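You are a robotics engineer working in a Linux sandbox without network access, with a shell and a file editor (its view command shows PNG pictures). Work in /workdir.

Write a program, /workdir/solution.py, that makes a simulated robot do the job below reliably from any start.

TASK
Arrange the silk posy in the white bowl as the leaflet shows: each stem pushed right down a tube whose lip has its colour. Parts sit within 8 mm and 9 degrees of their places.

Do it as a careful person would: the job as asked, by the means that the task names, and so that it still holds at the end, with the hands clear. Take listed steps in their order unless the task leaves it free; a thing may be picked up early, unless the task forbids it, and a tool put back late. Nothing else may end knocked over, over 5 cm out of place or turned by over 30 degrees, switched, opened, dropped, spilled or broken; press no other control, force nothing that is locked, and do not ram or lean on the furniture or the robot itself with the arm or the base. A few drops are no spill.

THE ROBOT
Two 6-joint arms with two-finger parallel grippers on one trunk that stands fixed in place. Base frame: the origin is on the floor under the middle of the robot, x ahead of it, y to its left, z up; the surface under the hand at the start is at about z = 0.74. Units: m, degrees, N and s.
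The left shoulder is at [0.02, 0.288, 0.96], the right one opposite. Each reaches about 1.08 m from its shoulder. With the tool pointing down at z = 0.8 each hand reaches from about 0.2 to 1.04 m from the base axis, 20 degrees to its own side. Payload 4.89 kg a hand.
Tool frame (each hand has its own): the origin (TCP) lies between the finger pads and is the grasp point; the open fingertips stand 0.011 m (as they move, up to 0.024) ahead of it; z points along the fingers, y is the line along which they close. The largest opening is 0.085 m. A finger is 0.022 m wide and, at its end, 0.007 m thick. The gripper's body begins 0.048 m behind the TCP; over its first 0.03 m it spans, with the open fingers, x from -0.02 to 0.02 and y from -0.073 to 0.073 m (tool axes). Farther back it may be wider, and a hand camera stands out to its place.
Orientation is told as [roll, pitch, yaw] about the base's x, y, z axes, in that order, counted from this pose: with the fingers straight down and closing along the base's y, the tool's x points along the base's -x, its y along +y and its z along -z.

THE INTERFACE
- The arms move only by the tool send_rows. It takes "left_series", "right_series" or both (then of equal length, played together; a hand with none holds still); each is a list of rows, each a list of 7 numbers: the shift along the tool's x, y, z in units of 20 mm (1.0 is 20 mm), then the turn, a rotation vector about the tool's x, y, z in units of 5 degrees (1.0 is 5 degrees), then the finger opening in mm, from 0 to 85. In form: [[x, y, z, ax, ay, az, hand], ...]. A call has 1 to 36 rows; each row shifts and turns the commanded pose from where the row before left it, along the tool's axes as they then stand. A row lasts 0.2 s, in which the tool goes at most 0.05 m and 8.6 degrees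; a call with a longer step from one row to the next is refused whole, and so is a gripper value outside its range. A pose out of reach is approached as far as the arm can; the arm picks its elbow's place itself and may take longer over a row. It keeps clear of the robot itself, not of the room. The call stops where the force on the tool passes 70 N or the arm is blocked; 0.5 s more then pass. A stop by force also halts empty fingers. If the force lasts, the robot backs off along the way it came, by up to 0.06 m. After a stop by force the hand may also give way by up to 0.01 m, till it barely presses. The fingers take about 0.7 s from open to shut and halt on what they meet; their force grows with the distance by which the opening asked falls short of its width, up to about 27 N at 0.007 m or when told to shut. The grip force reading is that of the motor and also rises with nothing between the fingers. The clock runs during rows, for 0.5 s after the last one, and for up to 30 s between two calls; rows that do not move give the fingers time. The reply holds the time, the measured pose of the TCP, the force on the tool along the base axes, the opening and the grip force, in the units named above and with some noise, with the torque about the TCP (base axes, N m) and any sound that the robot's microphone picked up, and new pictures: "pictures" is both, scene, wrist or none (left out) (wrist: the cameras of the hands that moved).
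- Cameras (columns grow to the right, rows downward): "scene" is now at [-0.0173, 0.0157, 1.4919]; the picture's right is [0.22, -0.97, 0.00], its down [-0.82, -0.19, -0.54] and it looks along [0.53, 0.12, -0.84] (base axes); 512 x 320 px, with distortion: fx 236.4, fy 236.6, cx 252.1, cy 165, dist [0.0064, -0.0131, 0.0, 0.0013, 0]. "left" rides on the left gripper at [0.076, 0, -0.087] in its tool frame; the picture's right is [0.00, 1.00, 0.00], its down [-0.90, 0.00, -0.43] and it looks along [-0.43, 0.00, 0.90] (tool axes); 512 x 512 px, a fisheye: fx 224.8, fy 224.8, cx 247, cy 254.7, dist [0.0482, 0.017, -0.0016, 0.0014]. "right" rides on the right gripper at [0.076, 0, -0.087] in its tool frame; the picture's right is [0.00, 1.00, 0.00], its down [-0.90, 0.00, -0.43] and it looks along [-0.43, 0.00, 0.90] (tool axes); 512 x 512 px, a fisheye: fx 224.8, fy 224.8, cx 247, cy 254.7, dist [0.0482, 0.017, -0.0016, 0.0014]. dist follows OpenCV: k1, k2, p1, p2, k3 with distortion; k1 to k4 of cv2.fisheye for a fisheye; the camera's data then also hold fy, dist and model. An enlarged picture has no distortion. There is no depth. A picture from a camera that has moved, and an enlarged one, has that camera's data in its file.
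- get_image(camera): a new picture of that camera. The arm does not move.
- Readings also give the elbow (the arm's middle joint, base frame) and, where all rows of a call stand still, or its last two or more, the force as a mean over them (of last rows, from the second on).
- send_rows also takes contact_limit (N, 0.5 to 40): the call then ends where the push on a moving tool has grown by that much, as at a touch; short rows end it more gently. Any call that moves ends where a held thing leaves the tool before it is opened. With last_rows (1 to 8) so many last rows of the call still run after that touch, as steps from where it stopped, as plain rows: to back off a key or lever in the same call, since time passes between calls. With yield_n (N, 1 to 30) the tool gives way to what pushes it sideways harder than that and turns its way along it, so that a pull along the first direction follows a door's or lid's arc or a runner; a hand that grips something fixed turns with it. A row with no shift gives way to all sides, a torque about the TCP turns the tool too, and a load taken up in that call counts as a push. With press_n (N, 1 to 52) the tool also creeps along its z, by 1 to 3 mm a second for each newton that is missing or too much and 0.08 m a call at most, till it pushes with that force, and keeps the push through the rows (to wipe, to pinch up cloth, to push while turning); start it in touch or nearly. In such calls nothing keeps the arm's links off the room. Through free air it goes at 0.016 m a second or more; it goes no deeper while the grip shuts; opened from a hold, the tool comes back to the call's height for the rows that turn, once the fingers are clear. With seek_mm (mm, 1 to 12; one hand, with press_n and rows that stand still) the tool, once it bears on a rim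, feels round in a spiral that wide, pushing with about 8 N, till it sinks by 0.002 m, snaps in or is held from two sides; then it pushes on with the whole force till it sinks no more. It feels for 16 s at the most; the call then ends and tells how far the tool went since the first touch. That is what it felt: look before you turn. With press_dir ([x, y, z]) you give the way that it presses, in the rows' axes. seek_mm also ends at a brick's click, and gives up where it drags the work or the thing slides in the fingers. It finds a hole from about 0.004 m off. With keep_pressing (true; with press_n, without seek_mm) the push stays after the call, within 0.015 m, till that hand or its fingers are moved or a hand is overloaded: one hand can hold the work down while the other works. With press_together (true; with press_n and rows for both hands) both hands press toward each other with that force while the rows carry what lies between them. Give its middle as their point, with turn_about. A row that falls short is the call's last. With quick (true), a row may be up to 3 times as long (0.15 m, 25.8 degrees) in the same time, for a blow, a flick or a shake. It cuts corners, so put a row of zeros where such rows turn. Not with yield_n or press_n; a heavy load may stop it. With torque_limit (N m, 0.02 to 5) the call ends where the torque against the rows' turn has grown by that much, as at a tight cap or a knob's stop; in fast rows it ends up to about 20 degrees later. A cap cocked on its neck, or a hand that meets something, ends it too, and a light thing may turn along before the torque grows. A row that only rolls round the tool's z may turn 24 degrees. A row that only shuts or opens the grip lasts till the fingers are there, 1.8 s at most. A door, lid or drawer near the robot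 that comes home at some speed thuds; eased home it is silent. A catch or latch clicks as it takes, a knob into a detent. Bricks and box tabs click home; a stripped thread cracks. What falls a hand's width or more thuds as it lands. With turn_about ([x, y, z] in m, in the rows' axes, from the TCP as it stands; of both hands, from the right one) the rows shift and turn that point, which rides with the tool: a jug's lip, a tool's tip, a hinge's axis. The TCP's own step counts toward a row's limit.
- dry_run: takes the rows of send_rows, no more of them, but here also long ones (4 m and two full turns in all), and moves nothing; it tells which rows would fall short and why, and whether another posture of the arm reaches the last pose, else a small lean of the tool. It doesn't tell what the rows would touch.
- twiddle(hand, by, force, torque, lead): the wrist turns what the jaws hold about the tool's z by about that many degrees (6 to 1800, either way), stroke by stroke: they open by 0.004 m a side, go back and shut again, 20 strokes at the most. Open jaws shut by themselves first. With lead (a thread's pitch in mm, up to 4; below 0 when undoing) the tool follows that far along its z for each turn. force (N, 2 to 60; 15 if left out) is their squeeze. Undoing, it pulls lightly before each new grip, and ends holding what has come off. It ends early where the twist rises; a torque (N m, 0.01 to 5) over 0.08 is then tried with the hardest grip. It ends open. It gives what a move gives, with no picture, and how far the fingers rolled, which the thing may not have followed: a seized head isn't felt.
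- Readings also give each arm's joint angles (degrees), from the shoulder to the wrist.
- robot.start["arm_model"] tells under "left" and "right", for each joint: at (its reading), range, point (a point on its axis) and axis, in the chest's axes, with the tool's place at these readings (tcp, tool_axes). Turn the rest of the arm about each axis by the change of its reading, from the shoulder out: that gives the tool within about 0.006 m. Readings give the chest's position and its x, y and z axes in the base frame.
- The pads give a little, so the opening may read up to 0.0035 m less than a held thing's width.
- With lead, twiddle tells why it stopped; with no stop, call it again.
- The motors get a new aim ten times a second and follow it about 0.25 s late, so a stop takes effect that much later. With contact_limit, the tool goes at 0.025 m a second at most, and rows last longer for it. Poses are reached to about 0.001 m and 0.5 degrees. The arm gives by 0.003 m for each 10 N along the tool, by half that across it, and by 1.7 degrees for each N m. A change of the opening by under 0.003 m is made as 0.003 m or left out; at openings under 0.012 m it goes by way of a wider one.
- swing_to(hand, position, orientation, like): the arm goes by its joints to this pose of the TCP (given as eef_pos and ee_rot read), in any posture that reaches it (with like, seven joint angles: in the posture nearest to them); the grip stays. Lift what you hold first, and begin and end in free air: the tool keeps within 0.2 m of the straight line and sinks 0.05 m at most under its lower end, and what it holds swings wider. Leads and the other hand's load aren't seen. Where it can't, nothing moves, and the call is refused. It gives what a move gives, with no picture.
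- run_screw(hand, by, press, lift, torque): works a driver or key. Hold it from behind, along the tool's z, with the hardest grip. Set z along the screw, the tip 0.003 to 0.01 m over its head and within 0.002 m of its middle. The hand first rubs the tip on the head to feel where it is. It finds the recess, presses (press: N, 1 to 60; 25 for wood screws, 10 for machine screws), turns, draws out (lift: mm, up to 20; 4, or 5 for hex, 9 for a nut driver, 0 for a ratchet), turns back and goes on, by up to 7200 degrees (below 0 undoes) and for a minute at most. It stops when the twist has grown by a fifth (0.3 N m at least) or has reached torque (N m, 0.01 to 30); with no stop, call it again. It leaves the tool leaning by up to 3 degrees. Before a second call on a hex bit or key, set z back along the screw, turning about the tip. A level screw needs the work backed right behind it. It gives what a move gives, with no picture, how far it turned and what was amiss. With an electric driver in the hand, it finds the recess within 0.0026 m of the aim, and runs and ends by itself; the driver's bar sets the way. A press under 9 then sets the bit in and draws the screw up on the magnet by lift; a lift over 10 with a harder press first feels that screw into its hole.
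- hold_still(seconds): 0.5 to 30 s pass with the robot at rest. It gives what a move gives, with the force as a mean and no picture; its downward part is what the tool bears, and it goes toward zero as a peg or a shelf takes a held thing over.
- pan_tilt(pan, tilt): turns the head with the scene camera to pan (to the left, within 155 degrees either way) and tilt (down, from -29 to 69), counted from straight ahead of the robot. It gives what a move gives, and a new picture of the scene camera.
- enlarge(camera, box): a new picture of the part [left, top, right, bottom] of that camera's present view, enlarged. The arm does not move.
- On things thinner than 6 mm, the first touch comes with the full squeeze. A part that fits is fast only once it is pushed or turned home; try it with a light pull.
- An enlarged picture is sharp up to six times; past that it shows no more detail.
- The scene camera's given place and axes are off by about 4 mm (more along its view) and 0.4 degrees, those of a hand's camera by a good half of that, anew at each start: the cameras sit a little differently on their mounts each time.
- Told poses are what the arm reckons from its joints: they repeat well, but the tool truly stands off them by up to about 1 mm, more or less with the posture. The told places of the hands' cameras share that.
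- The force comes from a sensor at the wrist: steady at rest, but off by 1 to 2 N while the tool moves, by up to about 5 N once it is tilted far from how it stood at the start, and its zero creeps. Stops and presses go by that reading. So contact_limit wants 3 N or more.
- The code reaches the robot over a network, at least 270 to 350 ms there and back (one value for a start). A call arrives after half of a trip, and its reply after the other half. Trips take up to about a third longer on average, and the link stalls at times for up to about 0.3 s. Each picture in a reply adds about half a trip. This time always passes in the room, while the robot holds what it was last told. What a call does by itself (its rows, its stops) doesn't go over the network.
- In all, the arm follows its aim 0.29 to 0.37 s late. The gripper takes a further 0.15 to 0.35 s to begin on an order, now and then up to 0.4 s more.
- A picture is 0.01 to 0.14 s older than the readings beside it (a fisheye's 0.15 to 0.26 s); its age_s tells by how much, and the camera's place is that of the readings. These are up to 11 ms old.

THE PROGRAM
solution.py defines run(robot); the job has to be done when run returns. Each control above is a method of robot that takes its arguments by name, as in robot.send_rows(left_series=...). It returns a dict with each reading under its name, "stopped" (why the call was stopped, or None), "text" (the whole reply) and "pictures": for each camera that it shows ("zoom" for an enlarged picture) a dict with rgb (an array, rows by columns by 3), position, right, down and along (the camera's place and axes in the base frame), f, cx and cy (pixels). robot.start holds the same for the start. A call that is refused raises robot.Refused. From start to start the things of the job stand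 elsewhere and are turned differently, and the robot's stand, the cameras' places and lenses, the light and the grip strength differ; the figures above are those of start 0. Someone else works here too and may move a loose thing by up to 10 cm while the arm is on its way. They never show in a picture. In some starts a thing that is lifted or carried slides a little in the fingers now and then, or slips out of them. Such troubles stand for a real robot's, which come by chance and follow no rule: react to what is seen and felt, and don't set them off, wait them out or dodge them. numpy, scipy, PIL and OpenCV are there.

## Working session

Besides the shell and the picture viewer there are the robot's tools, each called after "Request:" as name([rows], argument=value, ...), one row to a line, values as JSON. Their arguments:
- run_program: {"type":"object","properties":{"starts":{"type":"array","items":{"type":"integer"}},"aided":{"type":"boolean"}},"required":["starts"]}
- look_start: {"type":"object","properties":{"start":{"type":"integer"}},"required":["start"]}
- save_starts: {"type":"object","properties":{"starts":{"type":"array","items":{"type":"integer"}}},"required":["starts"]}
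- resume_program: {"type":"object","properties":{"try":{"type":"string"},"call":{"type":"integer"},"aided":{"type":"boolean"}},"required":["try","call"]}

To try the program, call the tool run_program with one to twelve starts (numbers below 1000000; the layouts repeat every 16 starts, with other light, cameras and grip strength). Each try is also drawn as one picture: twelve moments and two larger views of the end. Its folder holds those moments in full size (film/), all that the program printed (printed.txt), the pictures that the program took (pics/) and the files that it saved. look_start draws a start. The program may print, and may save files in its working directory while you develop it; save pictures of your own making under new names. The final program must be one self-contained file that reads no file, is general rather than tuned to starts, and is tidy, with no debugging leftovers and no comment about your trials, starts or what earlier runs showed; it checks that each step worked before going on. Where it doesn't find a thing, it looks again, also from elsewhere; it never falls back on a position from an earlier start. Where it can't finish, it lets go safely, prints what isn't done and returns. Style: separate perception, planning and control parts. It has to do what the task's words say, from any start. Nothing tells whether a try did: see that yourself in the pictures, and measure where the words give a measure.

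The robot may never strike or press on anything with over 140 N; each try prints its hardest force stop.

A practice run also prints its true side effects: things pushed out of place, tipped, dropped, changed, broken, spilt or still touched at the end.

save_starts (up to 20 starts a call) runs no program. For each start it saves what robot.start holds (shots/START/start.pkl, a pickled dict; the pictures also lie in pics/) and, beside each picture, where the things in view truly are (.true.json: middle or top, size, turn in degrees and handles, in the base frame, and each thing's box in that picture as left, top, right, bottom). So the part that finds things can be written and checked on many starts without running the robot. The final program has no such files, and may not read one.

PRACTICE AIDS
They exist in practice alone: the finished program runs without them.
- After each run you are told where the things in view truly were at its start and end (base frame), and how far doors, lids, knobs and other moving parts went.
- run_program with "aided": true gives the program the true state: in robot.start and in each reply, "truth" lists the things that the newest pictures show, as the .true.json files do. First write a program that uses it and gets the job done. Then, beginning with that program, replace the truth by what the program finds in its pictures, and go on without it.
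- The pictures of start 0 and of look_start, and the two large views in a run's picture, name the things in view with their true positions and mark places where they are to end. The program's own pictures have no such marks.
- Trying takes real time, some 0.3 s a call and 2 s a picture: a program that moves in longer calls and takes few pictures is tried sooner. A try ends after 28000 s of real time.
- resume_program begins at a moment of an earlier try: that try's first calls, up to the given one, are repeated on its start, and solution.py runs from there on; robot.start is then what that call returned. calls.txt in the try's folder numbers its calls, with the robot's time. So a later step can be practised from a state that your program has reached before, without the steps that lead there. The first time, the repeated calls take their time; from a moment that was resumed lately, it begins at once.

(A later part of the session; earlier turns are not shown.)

```bash
cd /workdir && cat src/c_planning.py | sed -n 300,580p; cat hook.py
```

```text
    """The hold for putting a stem in. A flower is held by its head, which leaves room for its
    neighbours. The blades of a leaf sprig give no firm hold, so that is held by its stick."""
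    return hold(kind, 0.048, kind.slant, depth) if kind is LEAF else head_hold(kind, kind.slant)


def place_held(held):
    """The place along a held stem that lies between the fingertips."""
    return (0.012 * UP - held.tip) @ held.axis


def is_by_head(held):
    return place_held(held) > held.kind.bare


def is_ready(held):
    """Whether a stem can be put in as it is held."""
    if held.kind is LEAF:
        return 0.044 < place_held(held) < LEAF.bare and angle_between(held.axis, setting_hold(LEAF).axis) < 15
    return is_by_head(held)


def is_of_use(held):
    """Whether a stem can be put in as it is held, or at least be handed over."""
    return is_ready(held) or (held.kind is not LEAF and held.axis[2] < 0.5)


def width_held(held):
    return held.kind.width if is_by_head(held) else 2 * STICK_RADIUS


def frame_of(stem):
    return pose(frame(stem.axis, np.cross(stem.axis, UP + 0.001 * X)), stem.tip)


def tool_poses(held, stem, rolls=ROLLS):
    """The poses of the tool, rolled about the stem, in which what it holds lies where the stem does."""
    rolled = frame_of(stem) @ pose(turn(UP, rolls[:, None]), np.zeros(3))
    return rolled @ np.linalg.inv(pose(frame(held.axis, Y), held.tip))


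def grip_choices(kind):
    """All holds of a kind of stem, each with its opening and its cost."""
    for slant, spare in product((12, 20, 28, 38, 50, 60, 72, 82, 98, -20, -38, -60, -82, -98), (0.02, 0.009)):
        cost = abs(slant - kind.slant) / 12 + 1.5 * (spare < 0.02) + 3.5 * (kind is LEAF)
        yield head_hold(kind, slant), kind.width + spare, cost
    for depth, gap in product((0.013, 0.016, 0.0185, 0.0205, 0.022), (0.02, 0.014, 0.01)):
        cost = ((depth - 0.013) / 0.008) ** 2 + ((0.02 - gap) / 0.008) ** 2 + 3 * (depth > 0.021)
        if kind is LEAF and depth > 0.018:
            yield setting_hold(kind, depth), gap, cost - 0.4
        for place, slant in product(np.arange(kind.bare - 0.013, 0.008, -0.01), (58, 70, 82, 94, 106, -58, -70, -82, -94, -106)):
            if (kind.head - place) * np.sin(np.radians(abs(slant))) > kind.width / 2 + 0.012:
                in_the_way = abs(slant) < 80 and not (slant == 70 and kind.head - place > 0.058)
                handy = ((place - kind.head + 0.06) / 0.025) ** 2 + 0.4 * (slant < 0) + 2.5 * in_the_way
                yield hold(kind, place, slant, depth), gap, cost + (3 + 0.3 * handy if kind is LEAF else handy)
    for place, slant in product((0.025, 0.045), (128, 140, -128, -140)):
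        yield hold(kind, place, slant, 0.013), 0.02, 3.5


@cache
def grip_table(kind):
    """The tool's poses in a stem's own axes for all holds and rolls, with their openings and costs."""
    stem = Stem(kind, np.zeros(3), X)
    choices = [(tool_poses(held, stem), gap, cost) for held, gap, cost in grip_choices(kind)]
    lengthwise = tool_poses(hold(kind, kind.length - kind.span / 2, 81, 0.023), stem)
    for quarter, aside in product((90, -90), (0, 0.005, -0.005)):
        choices.append((lengthwise @ pose(turn(UP, quarter), aside * Y), kind.span + 0.016, AWKWARD + 1 + 200 * abs(aside)))
    poses, gaps, costs = zip(*choices)
    return np.linalg.inv(frame_of(stem)) @ np.vstack(poses), np.repeat(gaps, len(ROLLS)), np.repeat(costs, len(ROLLS))


def plan_way_out(grip, fixed, loose):
    """The direction in which the stem comes away most freely and stays over the table, and the cost of that."""
    centres, radii = grip.stem.spheres()
    if grip.drags:
        steps, ways = np.linspace(0, DRAG, 10), heading(ROLLS[::2])
        costs = 3 * ramp(fixed.room_for_spheres(centres + DRAG * ways[:, None], radii, table=False), DRAG, 0)
    else:
        steps = np.concatenate([np.arange(0, 0.03, 0.003), np.linspace(0.03, LIFT, 12)])
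        ways = np.array([grip.stem.axis] if grip.stem.is_upright else [UP] + [
            unit(UP + slope * heading(bearing)) for slope in (0.45, 1.1) for bearing in range(0, 360, 30)])
        costs = angle_between(ways, ways[0]) / 40
    inside = CELL * ndimage.distance_transform_edt(fixed.scene.table)[cell_of(grip.stem.head + steps[-1] * ways)]
    risks = (10 if grip.drags else 1.5) * ramp(inside, 0.07, 0)
    costs += risks - risks.min()

    def rubbing(index):
        shifts = steps[:, None] * ways[index]
        poses, total = shifted(grip.pose, shifts), 0
        for obstacles, weight in ((fixed, 2500), (loose, 1200)):
            for room in (obstacles.room_for_spheres(centres + shifts[:, None], radii),
                         obstacles.room_for_hand(poses, grip.gap)):
                total += weight * max(min(room[0], 0.003) - room.min() - 0.0005, 0)
        return total + (np.inf if grip.arm.kinematics.slack(poses[-1]) < -2 else 0)

    index, total = cheapest(costs, lambda part: [rubbing(i) for i in part], 1)
    return ways[index or 0], total


def plan_grip(arm, stem, scene, neighbours, tubes=()):
    """The best grip of a loose stem among its neighbours, once those tubes are filled too; or None."""
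    poses, gaps, costs = grip_table(stem.kind)
    poses = frame_of(stem) @ poses
    lowest = (poses[:, 2, 3] + 0.0245 * poses[:, 2, 2] - 0.011 * np.abs(poses[:, 2, 0])
              - (gaps / 2 + 0.007) * np.abs(poses[:, 2, 1]))
    keep = (tilt(poses) < np.where(np.abs(poses[:, :3, 1] @ stem.axis) > 0.5, 30, 55)) & (lowest > TABLE + 0.0005)
    poses, gaps = poses[keep], gaps[keep]
    costs = costs[keep] + arm.kinematics.strain(poses) + (tilt(poses) / 45) ** 2
    costs[arm.kinematics.slack(backed(poses, APPROACH)) < 0] = np.inf
    fixed = Obstacles(scene, scene.posy(tubes) + [other for other in neighbours if other.is_upright], parked_mate(arm))
    loose = Obstacles(scene, neighbours, solid=False)

    def surcharge(part):
        result = np.zeros(len(part))
        for gap in set(gaps[part]):
            same = poses[part][gaps[part] == gap]
            firm, soft = fixed.room_for_arm(arm, same, gap, APPROACH), loose.room_for_hand(same, gap, APPROACH)
            result[gaps[part] == gap] = crowding(firm, 0.0005, 0.0035) + 800 * np.maximum(0.003 - soft, 0)
        return result

    index, cost = cheapest(costs, surcharge)
    if index is None:
        return None
    grip = Grip(arm, stem, poses[index], gaps[index])
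    grip.away, leaving = plan_way_out(grip, fixed, loose)
    grip.cost = cost + leaving
    return grip if np.isfinite(grip.cost) else None


def plan_job(arms, scene):
    """The grip of the stem that is to be taken next, or None. That is one of the kind whose turn it
    is, unless another one has to be put out of the way first."""
    def best_grip(stem, alone=False, tubes=()):
        neighbours = [] if alone else [other for other in scene.loose if other is not stem]
        grips = [grip for arm in arms if (grip := plan_grip(arm, stem, scene, neighbours, tubes))]
        for grip in grips:
            keeps_it = kind is LEAF or is_ready(stem.moved(np.linalg.inv(grip.pose)))
            grip.cost += 3 * (stem.kind is kind and (grip.arm if keeps_it else grip.arm.mate) not in able)
        return min(grips, key=lambda grip: grip.cost + length(stem.head - grip.arm.kinematics.base), default=None)

    def cost(grip):
        return grip.cost if grip else np.inf

    def gets_shut_in(stem):
        if length(stem.at(np.linspace(0, stem.kind.length, 5))[:, :2] - scene.bowl.centre[:2]).min() > 0.19:
            return False
        later = cost(best_grip(stem, True, scene.free_tubes(kind)))
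        return later > AWKWARD and later > cost(best_grip(stem, True)) + 1.5

    def apart(a, b):
        return length(a.spheres()[0][:, None] - b.spheres()[0]).min()

    kind = scene.next_kind()
    able = [arm for arm in arms if plan_insertion(arm, setting_hold(kind), scene)]
    wanted = [stem for stem in scene.loose if gets_shut_in(stem)] or [s for s in scene.loose if s.kind is kind]
    best = min(map(best_grip, wanted), key=cost, default=None)
    if cost(best) > AWKWARD:
        hemmed = [stem for stem in wanted if cost(best_grip(stem, True)) < cost(best) - 2]
        for stem, other in sorted(product(hemmed, scene.loose), key=lambda pair: apart(*pair)):
            if other not in wanted and apart(stem, other) < 0.1 and cost(grip := best_grip(other)) < cost(best) - 2:
                return grip
    return best


# ----- handing over, putting in and putting down -----------------------------

def over_bowl(start, ends, scene):
    """The share of each straight way from which a stem could fall on to the bowl."""
    return ramp(length((np.linspace(start, ends, 8) - scene.bowl.centre)[..., :2]), 0.2, 0.1).mean(0)


def plan_meeting(holder, scene):
    """Poses in which the holder shows its stem and the other hand looks at it from the side, or None.
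    From there that hand can take the head, if the stem is to be handed over."""
    helper, held, kind = holder.mate, holder.held, holder.held.kind
    side = np.sign((holder if is_by_head(held) else helper).kinematics.base[1])
    view = hold(kind, kind.head - 0.06, 90, 0.02) if is_by_head(held) else head_hold(kind, 38)
    now, choices, costs = held.moved(holder.pose).head, [], []
    for x, y, z, lean, quarter in product((0.44, 0.52), np.arange(-0.18, 0.5, 0.06), (0.91, 0.97, 1.03), (35, 50), (90, -90)):
        head, axis = np.array([x, y, z]), turn(X, -side * lean) @ UP
        stem = Stem(kind, head - axis * kind.head, axis)
        poses = [tool_poses(held, stem), backed(tool_poses(view, stem, ROLLS + quarter), 0.09)]
        if not is_ready(held):
            poses += [backed(poses[0], 0.09), tool_poses(setting_hold(kind), stem, ROLLS + quarter)]
        choices.append(np.stack(poses, 1))
        risk = ramp(length(stem.at(0.06)[:2] - scene.bowl.centre[:2]), 0.24, 0.12) + 2 * over_bowl(now, head, scene)
        far = ramp(max(length(head - arm.kinematics.base) for arm in (holder, helper)), 0.85, 1.05)
        costs.append(np.full(len(ROLLS), 2 * length(head - now) + 5 * z - 3 * x + 3 * risk + 2 * far))
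    choices, costs, arms = np.vstack(choices), np.concatenate(costs), [holder, helper] * 2
    for arm, poses in zip(arms, np.swapaxes(choices, 0, 1)):
        costs += arm.kinematics.strain(poses) * 2 / choices.shape[1]
    obstacles = Obstacles(scene, scene.posy() + scene.loose)
    centres, radii = held.spheres()

    def between_arms(choice):
        """The room that the helper has beside the holder's links, and the holder beside the parked helper."""
        links = Obstacles(scene, body=[holder.kinematics.spheres(pose) for pose in choice[::2]], solid=False)
        return min(links.room_for_arm(helper, choice[1::2], WIDE).min(),
                   Obstacles(scene, body=body_of(holder, choice[0]), solid=False).room_for_arm(helper, choice[1], WIDE),
                   parked.room_for_arm(holder, choice[0], holder.gap))

    def surcharge(part):
        rooms = [obstacles.room_for_arm(arm, poses, WIDE) for arm, poses in zip(arms, np.swapaxes(choices[part], 0, 1))]
        rooms.append(obstacles.room_for_spheres(carried(choices[part, 0], centres), radii))
        return crowding(np.min(rooms, 0), 0.015, 0.04) + crowding(np.array([*map(between_arms, choices[part])]), 0.008, 0.025)

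    parked = Obstacles(scene, body=parked_mate(holder), solid=False)
    index, _ = cheapest(costs, surcharge, 20)
    return None if index is None else choices[index, :2]


def plan_take(giver, scene):
    """The other hand's grip on the head of the stem that the giver holds by the stick, or None."""
    taker, stem = giver.mate, giver.held.moved(giver.pose)
    kind, gap = stem.kind, stem.kind.width + 0.022
    poses = tool_poses(setting_hold(kind), stem)
    costs = (taker.kinematics.strain(poses) + taker.kinematics.strain(backed(poses, APPROACH))
             + (angle_between(poses[:, :3, 1], taker.pose[:3, 1]) / 30) ** 2)
    obstacles = Obstacles(scene, scene.posy() + scene.loose, body_of(giver, giver.pose))

    def surcharge(part):
        rooms = [obstacles.room_for_arm(taker, poses[part], opening, APPROACH) for opening in (gap, kind.width)]
        return crowding(np.min(rooms, 0), 0.001, 0.006)

    index, _ = cheapest(costs, surcharge)
    return None if index is None else Grip(taker, stem, poses[index], gap)


def plan_insertion(arm, held, scene):
    """A free tube for a stem that is held like that, and the tool's roll about it there; or None.
    The tubes that are farthest from the other arm come first."""
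    kind = held.kind
    obstacles, rolls, options = Obstacles(scene, scene.posy() + scene.loose, parked_mate(arm)), np.arange(0, 360, 5), []
    for tube in scene.free_tubes(kind):
        seated = scene.bowl.seated(tube)
        poses = tool_poses(held, seated, rolls)
        above = shifted(poses, seated.axis * (TUBE_DEPTH + HOVER))
        ends = [poses, above, shifted(above, UP * 0.04), backed(poses, APPROACH)]
        room = np.minimum(obstacles.room_for_arm(arm, poses, width_held(held) + RELEASE, APPROACH),
                          obstacles.room_for_arm(arm, above, width_held(held)))
        wraps = np.ptp([arm.kinematics.joints(end)[:, 5] for end in ends], axis=0) > 90
        lip = scene.bowl.tube(tube)[0]
        sight = np.linspace(lip, carried(above, CAMERA_PLACE[None])[:, 0], 25, axis=1)[:, 4:]
        costs = (np.max([arm.kinematics.strain(end) for end in ends], 0) + crowding(room, 0.001, 0.008)
                 + (obstacles.room_for_spheres(sight, np.zeros(1)) < 0.002) - 12 * length(lip - arm.mate.kinematics.base))
        options += [(cost, tube, roll) for cost, roll in zip(costs[~wraps], rolls[~wraps]) if np.isfinite(cost)]
    return min(options)[1:] if options else None


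def plan_put_down(arm, scene):
    """A pose in which the held stem lies at a free place of the table, or None."""
    held, kind = arm.held, arm.held.kind
    inside = ndimage.binary_erosion(scene.table, iterations=12)
    heads = np.repeat(CELLS[::8, ::8][inside[::8, ::8]], 12, 0) + UP * kind.width / 2
    rise = (kind.width / 2 - STICK_RADIUS) / kind.head
    axes = unit(heading(np.arange(len(heads)) * 30.0) + UP * rise)
    line = heads[:, None] - axes[:, None] * np.linspace(0, kind.head, 5)[:, None]
    now = held.moved(arm.pose).head
    costs = (3 * length(heads - now) + 3 * ramp(np.abs(heads[:, 1]), 0.3, 0.5) + 6 * over_bowl(now, heads, scene)
             + crowding(length(line - scene.bowl.centre).min(1), 0.17, 0.24)
             + np.where(inside[cell_of(line)].all(1), 0, np.inf))
    obstacles, chosen = Obstacles(scene, scene.posy(range(len(TUBES))) + scene.loose, parked_mate(arm)), {}

    def surcharge(part):
        total = crowding(obstacles.room_for_spheres(line[part], np.zeros(1), table=False), 0.03, 0.07)
        for i, index in enumerate(part):
            if np.isfinite(total[i]):
                poses = tool_poses(held, Stem(kind, line[index, -1], axes[index]))
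                poses = poses[tilt(poses) < tilt(poses).min() + 12]
                fingertips = carried(poses, hand_points(arm.gap + RELEASE))[..., 2].min(1)
                poses = shifted(poses, UP * np.maximum(TABLE + 0.004 - fingertips, 0.003)[:, None])
                cost = (arm.kinematics.strain(poses) + arm.kinematics.strain(shifted(poses, UP * APPROACH))
                        + crowding(obstacles.room_for_arm(arm, poses, arm.gap + RELEASE, APPROACH), 0.002, 0.004))
                total[i] += cost.min()
                chosen[index] = poses[cost.argmin()]
        return total

    return chosen.get(cheapest(costs, surcharge)[0])


# ---- dev hook ----
import pickle as _pk, time as _time, traceback as _tb, builtins as _bi
_LOG = open('dev.txt', 'w', buffering=1); _EV = []; _S = dict(t=0, n=0, pic=None, truth=[], F=None)
def _log(*a): _bi.print(f"[{_S['n']:4d} {_S['t']:6.1f}]", *a, file=_LOG)
def print(*a): _log('PRINT', *a); _bi.print(f"[{_S['n']}]", *a)
def _st(x): return x and (KINDS.index(x.kind), x.tip.copy(), x.axis.copy(), x.score)
def _state(f):
    sc = f.scene
    return dict(bowl=sc.bowl and vars(sc.bowl).copy(), leaflet=sc.leaflet and vars(sc.leaflet).copy(), blocks=[vars(b).copy() for b in sc.blocks], loose=[_st(x) for x in sc.loose], filled=set(sc.filled),
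                arms=[dict(pose=a.pose, opening=a.opening, asked=a.asked, held=_st(a.held), cam=vars(a.camera).copy()) for a in f.arms])
class _Robot:
    def __init__(s, r): s.r = r; s.start = r.start; s.Refused = r.Refused
    def __getattr__(s, k):
        def call(**kw):
            rep = getattr(s.r, k)(**kw); _S['n'] += 1; _S['t'] = rep.get('t', _S['t']); _S['rep'] = rep
            if rep.get('stopped') and 'as much as was asked' not in rep['stopped']: _log('   stop:', rep['stopped'][:200])
            for w in ('short', 'sound', 'microphone', 'thud'):
                if w in rep['text'][:rep['text'].find('truth')]: i = rep['text'].find(w); _log('   TEXT', rep['text'][max(0, i - 60):i + 160].replace('\n', ' ')); break
            if k == 'enlarge': _S['truth'] = rep.get('truth', [])
            return rep
        return call
def _mm(v): return np.round(np.array(v) * 1000, 1).tolist()
def _hold(h):
    sl = np.degrees(np.arctan2(-h.axis[0], -h.axis[2])); pl = place_held(h)
    return f'pl {pl*1000:.1f} sl {sl:.1f} side {np.degrees(np.arcsin(h.axis[1])):.1f} at {_mm(h.at(pl))} score {h.score:.2f}'
def _true(x):
    c = x.at(x.kind.length / 2); ts = [np.array(t['centre']) - c for t in _S['truth'] if t['name'] == x.kind.name]
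    e = min(ts, key=length, default=None)
    return '' if e is None or length(e) > .04 else f'truth-me {_mm(e)} along {e@x.axis*1000:.1f}'
def _wrap(cls, name, before=None, after=None):
    old = getattr(cls, name) if cls else globals()[name]
    def new(*a, **k):
        c = before(*a, **k) if before else None
        r = old(*a, **k)
        if after: after(r, c, *a, **k)
        return r
    setattr(cls, name, new) if cls else globals().__setitem__(name, new)
def _save(): _pk.dump(_EV, open('events.pkl', 'wb'))
def _ev(tag, **k): _EV.append(dict(tag=tag, n=_S['n'], state=_state(_S['F']), truth=_S['truth'], **k))
_wrap(Arm, 'follow', None, lambda r, c, a, p, **k: (not k and a.distance_to(p[-1]) > .004) and _log('  off goal', a.side, r, _mm(a.pose[:3, 3] - p[-1][:3, 3]), p[-1][:3, 3].round(2)))
def _look(r, c, f, arm, *a): r.n = _S['n']; r.side = arm.side; _ev('look', side=arm.side)
_wrap(Florist, 'look', None, _look)
def _stock(r, c, f):
    sc = f.scene; _log('STOCK', np.round(list(vars(sc.bowl).values()), 4), 'blocks', len(sc.blocks), *[f'{x.kind.name[:4]} {x.score:.2f}' for x in sc.loose]); _ev('stock', table=sc.table, clutter=sc.clutter)
_wrap(Florist, 'take_stock', None, _stock)
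_wrap(None, 'measure_stem', None, lambda r, c, v, x, sc: (_log('  stem', x.kind.name, x.head.round(3), 'NONE' if r is None else f'score {r.score:.2f} dtip {_mm(r.tip-x.tip)} dhead {_mm(r.head-x.head)} z {_mm([r.tip[2]-TABLE, r.head[2]-TABLE])} {_true(r)}'), _ev('stem', views=[w.n for w in v], before=_st(x), after=_st(r))))
_wrap(None, 'measure_held', None, lambda r, c, v, x: (_log('  held', 'NONE' if r is None else f'score {r.score:.2f} dtip {_mm(r.tip-x.tip)} dhead {_mm(r.head-x.head)} {_true(r)}'), _ev('held', views=[w.n for w in v], before=_st(x), after=_st(r))))
_wrap(Florist, 'measure_hold', None, lambda r, c, f, a: _log('  hold', a.side, _hold(a.held), 'gap', a.opening))
_wrap(Florist, 'grip', lambda f, g: _log('GRIP', g.arm.side, g.stem.kind.name, g.stem.head.round(3), _hold(g.stem.moved(np.linalg.inv(g.pose))), f'gap {g.gap} cost {g.cost:.1f} tilt {tilt(g.pose):.0f}'), lambda r, c, f, g: _log('  got', r, g.arm.opening))
def _tipe(a, g):
    if not a.held: return ''
    e = a.load.tip - a.held.moved(g).tip; ax = a.load.axis; return f'tip off {length(np.cross(e, ax))*1000:.1f}'
_wrap(Arm, 'touches', None, lambda r, c, a, g, *x, **k: _log('  feel', a.side, r, f'left {a.distance_to(g)*1000:.1f}', _tipe(a, g), _S['rep'][a.side + '_contact_force'], a.opening))
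_wrap(Arm, 'move', None, lambda r, c, a, g, *x: x == (0.003,) and _log('  pre', _tipe(a, g)))
_wrap(None, 'is_seated', None, lambda r, c, v, x: (r or _log('  NOT SEATED', x.kind.name, len(v), _true(x)), _ev('seated', views=[w.n for w in v], stem=_st(x), ok=r)))
_wrap(None, 'refine_bowl', None, lambda r, c, v, b: _log('  bowl', r and (_mm([r.x - b.x, r.y - b.y]), round(float(r.yaw - b.yaw), 1)), [len(sight_lips(w, r or b)) for w in v]))
_wrap(None, 'plan_insertion', None, lambda r, c, a, h, sc: a.held is h and _log('INSERT', a.side, r and (r[0], int(r[1]))))
_wrap(Florist, 'insert', None, lambda r, c, f, a: (_log('  inserted', r, len(f.scene.filled)), _ev('insert', ok=r), _save()))
_wrap(Florist, 'drag', lambda f, g: _log('DRAG', g.arm.side, g.stem.kind.name, g.stem.head.round(3), g.away.round(2), f'cost {g.cost:.1f} tilt {tilt(g.pose):.0f}'))
_wrap(Arm, 'feel_round', lambda a, d: a.load, lambda r, c, a, d: _log('  SEEK', _mm(a.load.tip - c.tip), f'sank {(a.load.tip - c.tip) @ d * 1000:.1f}'))
_wrap(Arm, 'weigh', None, lambda r, c, a: _log('  weigh', round(r, 2)))
_wrap(Florist, 'put_down', lambda f, a: _log('PUT DOWN', a.side))
def run(robot):
    t0 = _time.time(); f = _S['F'] = Florist(_Robot(robot))
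    try: _bi.print('done', f.arrange()); f.withdraw()
    except Exception: _log(_tb.format_exc()); _bi.print('CRASH', _tb.format_exc()[-300:])
    _ev('end'); _save(); _bi.print('filled', len(f.scene.filled), 't', _S['t'], 'real', round(_time.time() - t0), 'cpu', round(_time.process_time()), 'MB', __import__('resource').getrusage(0).ru_maxrss >> 10)
```

```bash
cd /workdir && cat src/b_vision.py
```

```text
# =============================================================================
# Perception
# =============================================================================

WOOD = np.array([0.28, -0.32])  # log red/green and log blue/green of the table in white light


def ramp(x, zero, one):
    return np.clip((x - zero) / (one - zero), 0, 1)


@dataclass
class Camera:
    """What has been learnt about one hand camera: its colour cast and its mounting error."""
    cast: np.ndarray = field(default_factory=lambda: np.zeros(2))
    shift: np.ndarray = field(default_factory=lambda: np.zeros(3))
    twist: np.ndarray = field(default_factory=lambda: np.zeros(3))


class View:
    """An enlarged picture, as maps that tell how well each pixel fits each colour."""

    def __init__(self, picture, camera):
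        self.camera = camera
        self.told_place = np.array(picture["position"], float)
        self.told_axes = np.array([picture[k] for k in ("right", "down", "along")], float).T
        self.focal, self.middle = picture["f"], np.array([picture["cx"], picture["cy"]])
        self.remount()
        smooth = cv2.GaussianBlur(picture["rgb"].astype(np.float32), (0, 0), 0.8)
        red, light, blue = cv2.split(np.log(smooth + 4))
        a, b = red - light - float(camera.cast[0]), blue - light - float(camera.cast[1])
        unclipped = ramp(smooth.max(-1), 245, 225)
        crimson = ramp(a - 1.2 * b, 0.65, 0.95) * ramp(a, 0.6, 0.9) * ramp(b, -0.35, -0.15)
        self.maps = dict(
            light=light, warm=a, cold=b, front=np.full_like(light, 2.0),
            green=ramp(-a - 0.35 * b, 0.04, 0.4) * unclipped,
            lime=ramp(-a, 0.2, 0.38),
            purple=ramp(np.minimum(b - 0.2, b - 0.8 * a), 0, 0.2),
            pink=ramp(a, 0.3, 0.42) * ramp(b, -0.03, 0.12) * ramp(b - 0.6 * a, 0.05, -0.05) * (1 - crimson),
            red=crimson,
            cream=ramp(a, 0.17, 0.12) * np.maximum(
                ramp(a, -0.03, 0.01) * ramp(b, -0.04, -0.08) * ramp(b, -0.36, -0.26), 1 - unclipped),
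            white=ramp(np.hypot(a, b), 0.18, 0.09) * ramp(light - float(np.median(light)), -0.3, 0.1),
            wood=ramp(a, 0.12, 0.18) * ramp(a, 0.55, 0.45) * ramp(b, -0.08, -0.16))
        green = self.maps["green"]
        greenest_nearby = cv2.dilate(cv2.blur(green, (3, 3)), np.ones((17, 17)))
        self.maps["stick"] = np.minimum(green / np.maximum(greenest_nearby, 0.4), 1)
        self.maps["near a stick"] = cv2.GaussianBlur(cv2.dilate(green, np.ones((5, 5))), (0, 0), 1.5)

    def remount(self):
        self.place = self.told_place + self.told_axes @ self.camera.shift
        self.axes = self.told_axes @ Rotation.from_rotvec(self.camera.twist).as_matrix()

    def project(self, points):
        local = (points - self.place) @ self.axes
        return local[..., :2] * (self.focal / np.maximum(local[..., 2:], 1e-3)) + self.middle

    def shows(self, points, border=0):
        return np.all(np.abs(self.project(points) - 255.5) < 255.5 - border, -1)

    def sample(self, colour, points):
        """The map's value where the points appear; NaN outside the picture."""
        pixels = self.project(points).astype(np.float32).reshape(-1, 2)
        count = len(pixels)
        pixels = np.resize(pixels, (count // 512 + 1, 512, 2))
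        values = cv2.remap(self.maps[colour], pixels, None, cv2.INTER_LINEAR, borderValue=np.nan)
        return values.ravel()[:count].reshape(points.shape[:-1])

    def depth(self, points):
        return (points - self.place) @ self.axes[:, 2]

    def cover(self, corners, depth):
        """Notes that what lies deeper than that is hidden inside the outline of those corners."""
        mask = np.zeros((512, 512), np.uint8)
        cv2.fillConvexPoly(mask, cv2.convexHull(np.round(self.project(corners)).astype(np.int32)), 1)
        np.minimum(self.maps["front"], depth, out=self.maps["front"], where=mask > 0)

    def cover_with_hand(self, tool, gap):
        for box in hand_boxes(gap):
            corners = carried(tool, grid(*box.T).reshape(-1, 3))
            if self.depth(corners).min() > 0.02:
                self.cover(corners, self.depth(corners).min())

    def cover_with_heads(self, stems):
        around = heading(np.arange(0, 360, 30)) @ self.axes.T
        for centre, radius in zip(*spheres_of(stems)):
            if radius > 0.005 and self.depth(centre) > 0.04 and self.shows(centre, -60):
                self.cover(centre + around * (radius + 0.002), self.depth(centre) + 0.02)

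    def is_covered(self, points):
        return self.sample("front", points) < self.depth(points)

    def level_with(self, points, height):
        """Where the lines of sight to the points cross that height."""
        rays = points - self.place
        return self.place + rays * ((height - self.place[2]) / np.minimum(rays[..., 2:], -1e-6))


def pooled(values, default=0.0):
    """The mean over the views that have a value."""
    values = np.asarray(values)
    seen = np.isfinite(values).sum(0)
    return np.where(seen > 0, np.nansum(values, 0) / np.maximum(seen, 1), default)


def evidence(views, colour, points, default=0.0):
    return pooled([view.sample(colour, points) for view in views], default)


def colour_cast(pictures):
    """The colour cast of the camera that took these pictures, from the wood of the table."""
    views = [View(picture, Camera()) for picture in pictures]
    table = grid(np.arange(0.36, 0.72, 0.005), np.arange(-0.38, 0.68, 0.005), [TABLE])
    return np.array([np.nanmedian([view.sample(tint, table) for view in views]) for tint in ("warm", "cold")]) - WOOD


def maximise(score, start, spread, rounds=10, samples=150):
    """Cross-entropy search: the best parameters near the start, and their score."""
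    mean, cover = np.array(start, float), np.diag(np.square(spread))
    for _ in range(rounds):
        trials = RANDOM.multivariate_normal(mean, cover, samples, method="cholesky")
        best = trials[np.argsort(-score(trials))[:samples // 8]]
        cover = 0.25 * cover + 0.75 * (best - mean).T @ (best - mean) / len(best)
        mean = best.mean(0)
    return mean, float(score(mean[None])[0])


def placed_points(poses, points):
    """The points (in a thing's own axes) for each row x, y, yaw of the poses."""
    along, across = heading(poses[:, 2])[:, None], heading(poses[:, 2] + 90)[:, None]
    origin = np.column_stack([poses[:, :2], np.zeros(len(poses))])[:, None]
    return origin + points[:, :1] * along + points[:, 1:2] * across + points[:, 2:] * UP


# ----- the bowl --------------------------------------------------------------

def search_bowl(views):
    """The bowl's rough place, from its white rim round green foam and then from its lips."""
    step = 0.003
    cells = grid(np.arange(0.25, 0.9, step), np.arange(-0.45, 0.75, step), [BOWL_RIM])[:, :, 0]
    radius = length(grid(np.arange(-30, 31), np.arange(-30, 31))) * step
    rim, foam = np.abs(radius - 0.078) < 0.003, radius < 0.07
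    fit = (cv2.filter2D(evidence(views, "white", cells), -1, rim / rim.sum())
           * cv2.filter2D(evidence(views, "green", cells), -1, foam / foam.sum()))
    x, y, _ = cells.reshape(-1, 3)[fit.argmax()]
    upright = Bowl(0, 0, 0)
    rings = {kind.lip: np.vstack([upright.tube(i)[0] + 0.005 * heading(np.arange(0, 360, 60))
                                  for i, (k, _) in enumerate(TUBES) if k is kind]) for kind in KINDS}

    def score(poses):
        return sum(evidence(views, lip, placed_points(poses, ring)).mean(1) for lip, ring in rings.items())

    near = np.arange(-0.009, 0.01, 0.003)
    poses = grid(x + near, y + near, np.arange(-45, 45, 3)).reshape(-1, 3)
    return Bowl(*maximise(score, poses[score(poses).argmax()], [0.002, 0.002, 2], 5, 80)[0])


def sight_lips(view, bowl):
    """For each lip that shows clearly: its tube, and the ray to its middle in the camera's axes."""
    shifts = grid(*[np.arange(-0.005, 0.0051, 0.0005)] * 2).reshape(-1, 2)
    around = heading(np.arange(0, 360, 22.5))[:, :2]
    sightings = []
    for index, (kind, _) in enumerate(TUBES):
        top, axis = bowl.tube(index)
        middle = top - axis * LIP_HEIGHT / 2
        if not view.shows(middle, 15) or view.is_covered(middle):
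            continue
        plane = frame(middle - view.place, view.axes[:, 0])[:, :2].T
        outward = around @ plane
        rise = (outward @ axis)[:, None]
        outline = middle + LIP_RADIUS * unit(outward - rise * axis) + np.sign(rise) * axis * LIP_HEIGHT / 2
        outline = outline + (shifts @ plane)[:, None]
        fit = np.nan_to_num(view.sample(kind.lip, outline - 0.001 * outward)
                            - view.sample(kind.lip, outline + 0.001 * outward)).mean(1)
        if fit.max() > 0.4:
            weight = np.maximum(fit - 0.75 * fit.max(), 0)
            seen = middle + weight @ shifts @ plane / weight.sum()
            sightings.append((view, index, unit((seen - view.place) @ view.axes)))
    return sightings


def lip_misses(sightings, bowl):
    """By how many millimetres each ray misses its lip."""
    middles = bowl.lips()
    local = np.array([(middles[index] - view.place) @ view.axes for view, index, _ in sightings])
    return 1000 * np.cross(local, np.array([ray for _, _, ray in sightings]))


def refine_bowl(views, bowl):
    """The bowl fitted to the lips near where they are expected, or None if they are not there."""
    expected = np.array([bowl.x, bowl.y, bowl.yaw])

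    def misses(values):
        return np.append(lip_misses(sightings, Bowl(*values)), 0.2 * (values - expected) * [1000, 1000, 1])

    for _ in range(2):
        sightings = [s for view in views for s in sight_lips(view, bowl)]
        if len(sightings) < 2:
            return None
        bowl = Bowl(*least_squares(misses, expected, x_scale=[0.001, 0.001, 1], loss="soft_l1", f_scale=0.3).x)
    agree = length(lip_misses(sightings, bowl)) < 1.2
    return bowl if agree.sum() >= 2 and agree.mean() >= 0.5 else None


def calibrate(views, cameras, bowl):
    """Finds the mounting errors of the cameras together with the bowl's place, which it returns."""
    likely = np.repeat([0.003, np.radians(0.3)], 3)

    def misses(values):
        for camera, error in zip(cameras, values[3:].reshape(-1, 6) * likely):
            camera.shift, camera.twist = error[:3], error[3:]
        for view in views:
            view.remount()
        return np.concatenate([lip_misses(sightings, Bowl(*values[:3])).ravel(), 0.5 * values[3:]])

    values = np.concatenate([[bowl.x, bowl.y, bowl.yaw], np.zeros(6 * len(cameras))])
    for _ in range(3):
        sightings = [s for view in views for s in sight_lips(view, Bowl(*values[:3]))]
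        if len(sightings) < len(TUBES):
            return None
        values = least_squares(misses, values, x_scale="jac", loss="soft_l1", f_scale=0.7).x
        misses(values)
    return Bowl(*values[:3])


# ----- the blocks and the leaflet --------------------------------------------

CELL = 0.004
CELLS = grid(np.arange(0.16, 0.96, CELL), np.arange(-0.56, 0.84, CELL), [TABLE])[:, :, 0]


def search_rectangles(image, half, count):
    """The poses of the rectangles of that size that stand out most brightly in an image over CELLS."""
    reach = np.arange(-60, 61) * CELL
    yaws, fits = np.arange(-45, 45, 3), []
    for yaw in yaws:
        edge = np.max(np.abs(grid(reach, reach) @ turn(UP, yaw)[:2, :2]) - half, -1)
        inside, outside = np.abs(edge + 0.007) < 0.005, np.abs(edge - 0.007) < 0.005
        fits.append(cv2.filter2D(image, -1, inside / inside.sum() - outside / outside.sum()))
    fits, poses = np.array(fits), []
    for _ in range(count):
        k, i, j = np.unravel_index(fits.argmax(), fits.shape)
        poses.append(np.array([*CELLS[i, j, :2], yaws[k]]))
        fits[:, length(CELLS - CELLS[i, j]) < 2 * min(half)] = -np.inf
    return poses


def edge_fit(views, colour, poses, inside, outside):
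    """For each pose, the share of an outline across which the colour's map steps down."""
    inside, outside = placed_points(poses, inside), placed_points(poses, outside)
    steps = [np.clip((view.sample(colour, inside) - view.sample(colour, outside)) / 0.3, -0.3, 1) for view in views]
    return pooled(steps).mean(1)


def block_fit(views, poses):
    side = grid([1.0], np.linspace(-0.9, 0.9, 12), [0.0]).reshape(-1, 3)
    square = np.vstack([side @ turn(UP, a) for a in (0, 90, 180, 270)])
    return edge_fit(views, "light", poses, *[square * (BLOCK_HALF + d) + UP * BLOCK_TOP for d in (-0.002, 0.002)])


def find_blocks(views):
    cells = CELLS + UP * (BLOCK_TOP - TABLE)
    image = evidence(views, "light", cells, 4.0)
    wood = ndimage.uniform_filter(evidence(views, "wood", cells), 45)
    blocks = []
    for pose in search_rectangles(image, (BLOCK_HALF, BLOCK_HALF), 8):
        pose, fit = maximise(lambda poses: block_fit(views, poses), pose, [0.003, 0.003, 2], 8, 80)
        if fit > 0.65 and wood[cell_of(pose)] > 0.4:
            blocks.append(Placed(*pose))
    return blocks


def cell_of(points):
    index = np.round((points[..., :2] - CELLS[0, 0, :2]) / CELL).astype(int)
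    return tuple(np.moveaxis(np.clip(index, 0, np.array(CELLS.shape[:2]) - 1), -1, 0))


def find_leaflet(views):
    slope = np.cross(Y, LEAFLET_FACE)

    def outline(inset):
        half = LEAFLET_WIDTH / 2 - inset
        foot = [slope * inset + Y * half * t for t in np.linspace(-0.98, 0.98, 20)]
        sides = [slope * t + Y * half * side for side in (-1, 1) for t in np.linspace(0.01, 0.08, 6)]
        return np.array(foot + sides) + UP * TABLE

    paper = evidence(views, "white", CELLS) * (CELLS[..., 0] > 0.5)
    pose = search_rectangles(paper, (0.06, LEAFLET_WIDTH / 2), 1)[0]
    pose[:2] -= 0.06 * heading(pose[2])[:2]
    for inset, spread in ((0.012, [0.02, 0.02, 4]), (0.004, [0.005, 0.008, 1])):
        inside, outside = outline(inset), outline(-inset)
        pose, fit = maximise(lambda poses: edge_fit(views, "white", poses, inside, outside), pose, spread)
    return Placed(*pose) if fit > 0.5 else None


# ----- the stems -------------------------------------------------------------

def hidden(view, points, scene):
    """Whether something hides the points or, for points on the table, the bowl or the leaflet is behind them."""
    result = view.is_covered(points)
    if scene is None:
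        return result
    result |= length((view.level_with(points, BOWL_RIM) - scene.bowl.centre)[..., :2]) < BOWL_RADIUS + 0.002
    if scene.leaflet:
        eye = scene.leaflet.local(view.place)
        rays = scene.leaflet.local(points) - eye
        hit = eye - rays * (eye @ LEAFLET_FACE / np.minimum(rays @ LEAFLET_FACE, -1e-6))[..., None]
        result |= (np.abs(hit[..., 1]) < LEAFLET_WIDTH / 2 + 0.003) & (hit[..., 2] > -0.002)
    low = points[..., 2] < BLOCK_TOP
    at_top = view.level_with(points[low], BLOCK_TOP)
    for block in scene.blocks:
        result[low] |= np.abs(block.local(at_top)[:, :2]).max(-1) < BLOCK_HALF
    return result


class Template:
    """Probes in and round a stem's image: each has a place on the stem and offsets across and along
    that image. The stick and its tip ought to be green, the head of its own colour, and the probes
    just outside of them not."""
    WEIGHTS = np.array([0.5, -0.45, 0.12, -0.12, 0.38, -0.2])
    STICK_FIRST = WEIGHTS * [1, 1, 1, 1, 0.25, 0.25]
    UNSEEN = np.array([0.3, 0.3, 0.7, 0.1, 0.3, 0.3])
    HEAD = 4  # the group of the probes on the head

    def __init__(self, kind):
        def row(places, across=(0.0,)):
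            return grid(places, across, [0.0]).reshape(-1, 3)

        def ring(radius, bearings):
            return np.column_stack([np.full(len(bearings), kind.head), radius * heading(bearings)[:, [1, 0]]])

        stick, end = np.linspace(0.004, kind.bare, 12), np.array([0.001, 0.0025, 0.005])
        groups = [row(stick, [-0.0015, 0.0015]), row(stick, [-0.0035, 0.0035]), row(end), row(-end)]
        if kind is LEAF:
            groups += [row(np.linspace(0.078, 0.108, 5), [-0.007, 0, 0.007]), ring(0.031, np.arange(-120, 121, 30))]
        elif kind is LAVENDER:
            groups += [row(np.linspace(0.073, 0.116, 6), [-0.003, 0.003]),
                       np.vstack([row([0.085, 0.105], [-0.011, 0.011]),
                                  grid([0.073], [-0.002, 0.002], [-0.008]).reshape(-1, 3),
                                  grid([0.116], [-0.002, 0.002], [0.008]).reshape(-1, 3)])]
        else:
            groups += [ring(0.011, np.arange(0, 360, 40)), ring(kind.width / 2 + 0.003, np.arange(0, 360, 30))]
        self.kind, self.probes = kind, np.vstack(groups)
        self.member = np.repeat(np.eye(len(groups)), [len(group) for group in groups], 0)
        self.on_stick = self.member[:, :self.HEAD].any(1)

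    def points(self, view, tips, axes):
        sight = unit(tips + axes * self.kind.length / 2 - view.place)
        across = unit(np.cross(axes, sight))
        return tips[:, None] + self.probes @ np.stack([axes, across, np.cross(sight, across)], 1)

    def usable(self, view, stem, scene):
        """The probes that neither the scene nor the stem's own head hides."""
        points = self.points(view, stem.tip[None], stem.axis[None])[0]
        beside_head = length(np.cross(stem.head - view.place, unit(points - view.place))) > 0.5 * self.kind.width
        return (beside_head | ~self.on_stick) & ~hidden(view, points, scene)

    def fit(self, views, usable, tips, axes):
        """For each stem, the mean evidence in each group of probes."""
        doubt = 0.15 * self.member.sum(0)
        total, count, split = np.tile(doubt * self.UNSEEN, (len(tips), 1)), doubt, self.on_stick.sum()
        for view, mask in zip(views, usable):
            points = self.points(view, tips, axes)
            values = np.hstack([view.sample("stick", points[:, :split]), view.sample(self.kind.colour, points[:, split:])])
            seen = np.isfinite(values) & mask
            total, count = total + np.where(seen, values, 0) @ self.member, count + seen @ self.member
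        return total / count


TEMPLATES = {kind: Template(kind) for kind in KINDS}


def refine_stem(views, stem, scene=None, spread=0.003, rounds=10, weights=Template.WEIGHTS):
    """The stem moved to where it fits the views best."""
    template = TEMPLATES[stem.kind]
    views = [view for view in views if view.shows(stem.at(np.array([0, 0.5, 1]) * stem.kind.length)).any()]
    usable = [template.usable(view, stem, scene) for view in views]
    heights, in_hole = (-np.inf, np.inf), scene and stem.is_upright and scene.is_at_block(stem.at(0.035), -0.008)
    if in_hole:
        heights = (HOLE_BOTTOM, HOLE_BOTTOM)
    elif scene and scene.table[cell_of(stem.tip)]:
        heights = (TABLE, TABLE) if stem.is_upright else (TABLE + STICK_RADIUS, np.inf)
    sideways = frame(stem.axis, np.roll(stem.axis, 1) + [0.1, 0.2, -0.3]).T

    def poses(shifts):
        tips = stem.tip + shifts[:, :3] @ sideways
        tips[:, 2] = np.clip(tips[:, 2], *heights)
        heads = tips + UP if in_hole else stem.head + shifts[:, [3, 4, 2]] @ sideways
        return tips, unit(heads - tips)

    def fits(shifts):
        return template.fit(views, usable, *poses(shifts))

    best = maximise(lambda shifts: fits(shifts) @ weights, np.zeros(5), np.full(5, spread), rounds, 120)[0][None]
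    tips, axes = poses(best)
    return Stem(stem.kind, tips[0], axes[0], float(fits(best)[0] @ Template.WEIGHTS))


def measure_stem(views, stem, scene):
    """A loose stem as it lies near where it is expected, or None."""
    tries = [refine_stem(views, stem, scene, spread) for spread in (0.003, 0.006, 0.012)]
    if max(each.score for each in tries) < 0.62:
        others = [other for other in scene.loose if other is not stem] + scene.posy()
        nearby = find_stems(views, scene, length(CELLS - stem.head * [1, 1, 0] - TABLE * UP) < 0.08, [stem.kind])
        tries += [each for each in nearby if not is_ghost(views, each, others)]
    best = max(tries, key=lambda each: each.score - 2 * length(each.head - stem.head))
    best = refine_stem(views, best, scene, 0.0015, 10, Template.STICK_FIRST)
    return best if best.score > 0.38 else None


def shows_tip(view, stem):
    """Whether a stick ends about where the stem's tip appears."""
    inside, beyond = view.sample("stick", stem.at(np.outer([1, -1], [0.007, 0.01, 0.013, 0.016])))
    return pooled(inside) - pooled(beyond) > 0.3


def measure_held(views, stem):
    """A stem in a hand as it is near where it is expected, or None."""
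    tries = [refine_stem(views, stem, None, spread, 12, Template.STICK_FIRST) for spread in (0.002, 0.005, 0.012, 0.012, 0.02)]
    tries = [refine_stem(views, each, None, 0.0015, 12, Template.STICK_FIRST) for each in tries]
    tries = [each for each in tries if each.score > 0.4 and all(shows_tip(view, each) for view in views)]
    return max(tries, key=lambda each: each.score - 2 * length(each.head - stem.head), default=None)


def is_seated(views, stem):
    """Whether the views show the head of such a stem in that place."""
    template = TEMPLATES[stem.kind]
    usable = [template.usable(view, stem, None) for view in views]
    return template.fit(views, usable, stem.tip[None], stem.axis[None])[0, Template.HEAD] > 0.5


def find_table(views):
    """The cells of the table top."""
    wood = evidence(views, "wood", CELLS) > 0.5
    rows, columns = (ndimage.binary_fill_holes(wood.mean(axis) > 0.6 * wood.mean(axis).max()) for axis in (1, 0))
    return np.outer(rows, columns)


def find_clutter(views, scene):
    """Places at the back of the table where something bigger than a flower stands."""
    behind = ndimage.binary_erosion(scene.table.any(0), iterations=5) & (CELLS[..., 0] > scene.bowl.x + 0.16)
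    if scene.leaflet:
        behind &= np.abs(scene.leaflet.local(CELLS)[..., 1]) > LEAFLET_WIDTH / 2 + 0.06
    covered = behind & (evidence(views, "wood", CELLS, 1.0) < 0.25)
    return CELLS[::5, ::5][ndimage.binary_opening(covered, np.ones((9, 13)), border_value=1)[::5, ::5]]


def head_candidates(views, scene, region, kinds):
    """Kinds and places that have the head's colour, over the head's size, in all views."""
    heights = np.arange(0.75, 0.89, 0.01)
    points = CELLS[region] + UP * (heights[:, None, None] - TABLE)
    clear = [view.shows(points) for view in views]
    for view, mask in zip(views, clear):
        mask[mask] = ~hidden(view, points[mask], scene)
    seen = np.sum(clear, 0)
    for kind in kinds:
        total = np.zeros(seen.shape)
        for view, mask in zip(views, clear):
            total[mask] += np.nan_to_num(view.sample(kind.colour, points[mask]))
        volume = np.zeros((len(heights), *region.shape))
        volume[:, region] = total / (seen + 0.5)
        size = 2 * int(0.3 * kind.width / CELL) + 1
        volume = ndimage.uniform_filter(volume, (1, size, size)) - 0.7 * ndimage.uniform_filter(volume, (1, 21, 21))
        for _ in range(3 * kind.count + 3):
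            k, i, j = np.unravel_index(volume.argmax(), volume.shape)
            if volume[k, i, j] < 0.3:
                break
            yield kind, CELLS[i, j] + UP * (heights[k] - TABLE)
            volume[max(k - 3, 0):k + 4, length(CELLS - CELLS[i, j]) < 0.02] = 0


def stems_from_head(views, kind, head, scene):
    """The stems that fit best with their head near that place."""
    rise = np.linspace(-1, 1, 4000)
    axes = heading(np.arange(len(rise)) * 137.508) * np.sqrt(1 - rise ** 2)[:, None] + UP * rise[:, None]
    axes = axes[head[2] - rise * kind.head > TABLE - 0.03]
    points = head - axes[:, None] * (kind.head - np.linspace(0.005, kind.bare, 8))[:, None]
    fits = [np.where(hidden(view, points, scene), np.nan, view.sample("near a stick", points)) for view in views]
    fit = pooled(fits, 0.3).mean(1)
    guesses = []
    while len(guesses) < 3 and fit.max() > 0.4:
        axis = axes[fit.argmax()]
        guesses.append(Stem(kind, head - axis * kind.head, axis))
        fit[angle_between(axes, axis) < 25] = 0
    if head[2] > TABLE + 0.6 * kind.head:
        guesses.append(Stem(kind, np.append(head[:2], HOLE_BOTTOM), UP))
    return [refine_stem(views, guess, scene, 0.004, 7) for guess in guesses]


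def is_supported(stem, scene):
    """Whether a stem can rest like that: it stands at a block, or its lower end is on something."""
    if stem.is_upright:
        return scene.is_at_block(stem.tip, 0.015)
    return TABLE - 0.03 < min(stem.tip[2], stem.head[2] - stem.kind.width / 2) < BLOCK_TOP + 0.015


def is_ghost(views, stem, others):
    """Whether nearly all of the stem's image belongs to the other stems."""
    if not others:
        return False
    centres, radii = spheres_of(others)
    points = stem.at(np.linspace(0, stem.kind.length, 20))
    taken = []
    for view in views:
        miss = length(np.cross((centres - view.place)[:, None], unit(points - view.place)))
        taken.append(np.where(view.shows(points), np.any(miss < radii[:, None] + 0.002, 0), np.nan))
    return pooled(taken, 1).mean() > 0.7 or any(length(stem.head - other.head) < 0.012 for other in others)


def find_stems(views, scene, region, kinds=KINDS):
    """The loose stems over that region of the table, the clearest first."""
    found = []
    for kind, head in head_candidates(views, scene, region, kinds):
        found += stems_from_head([view for view in views if view.shows(head)], kind, head, scene)
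    found = [refine_stem(views, stem, scene, 0.002) for stem in found if stem.score > 0.3]
    stems = []
    for stem in sorted(found, key=lambda stem: -stem.score):
        if stem.score > 0.3 and is_supported(stem, scene) and not is_ghost(views, stem, stems + scene.posy()):
            stems.append(stem)
    return stems
```

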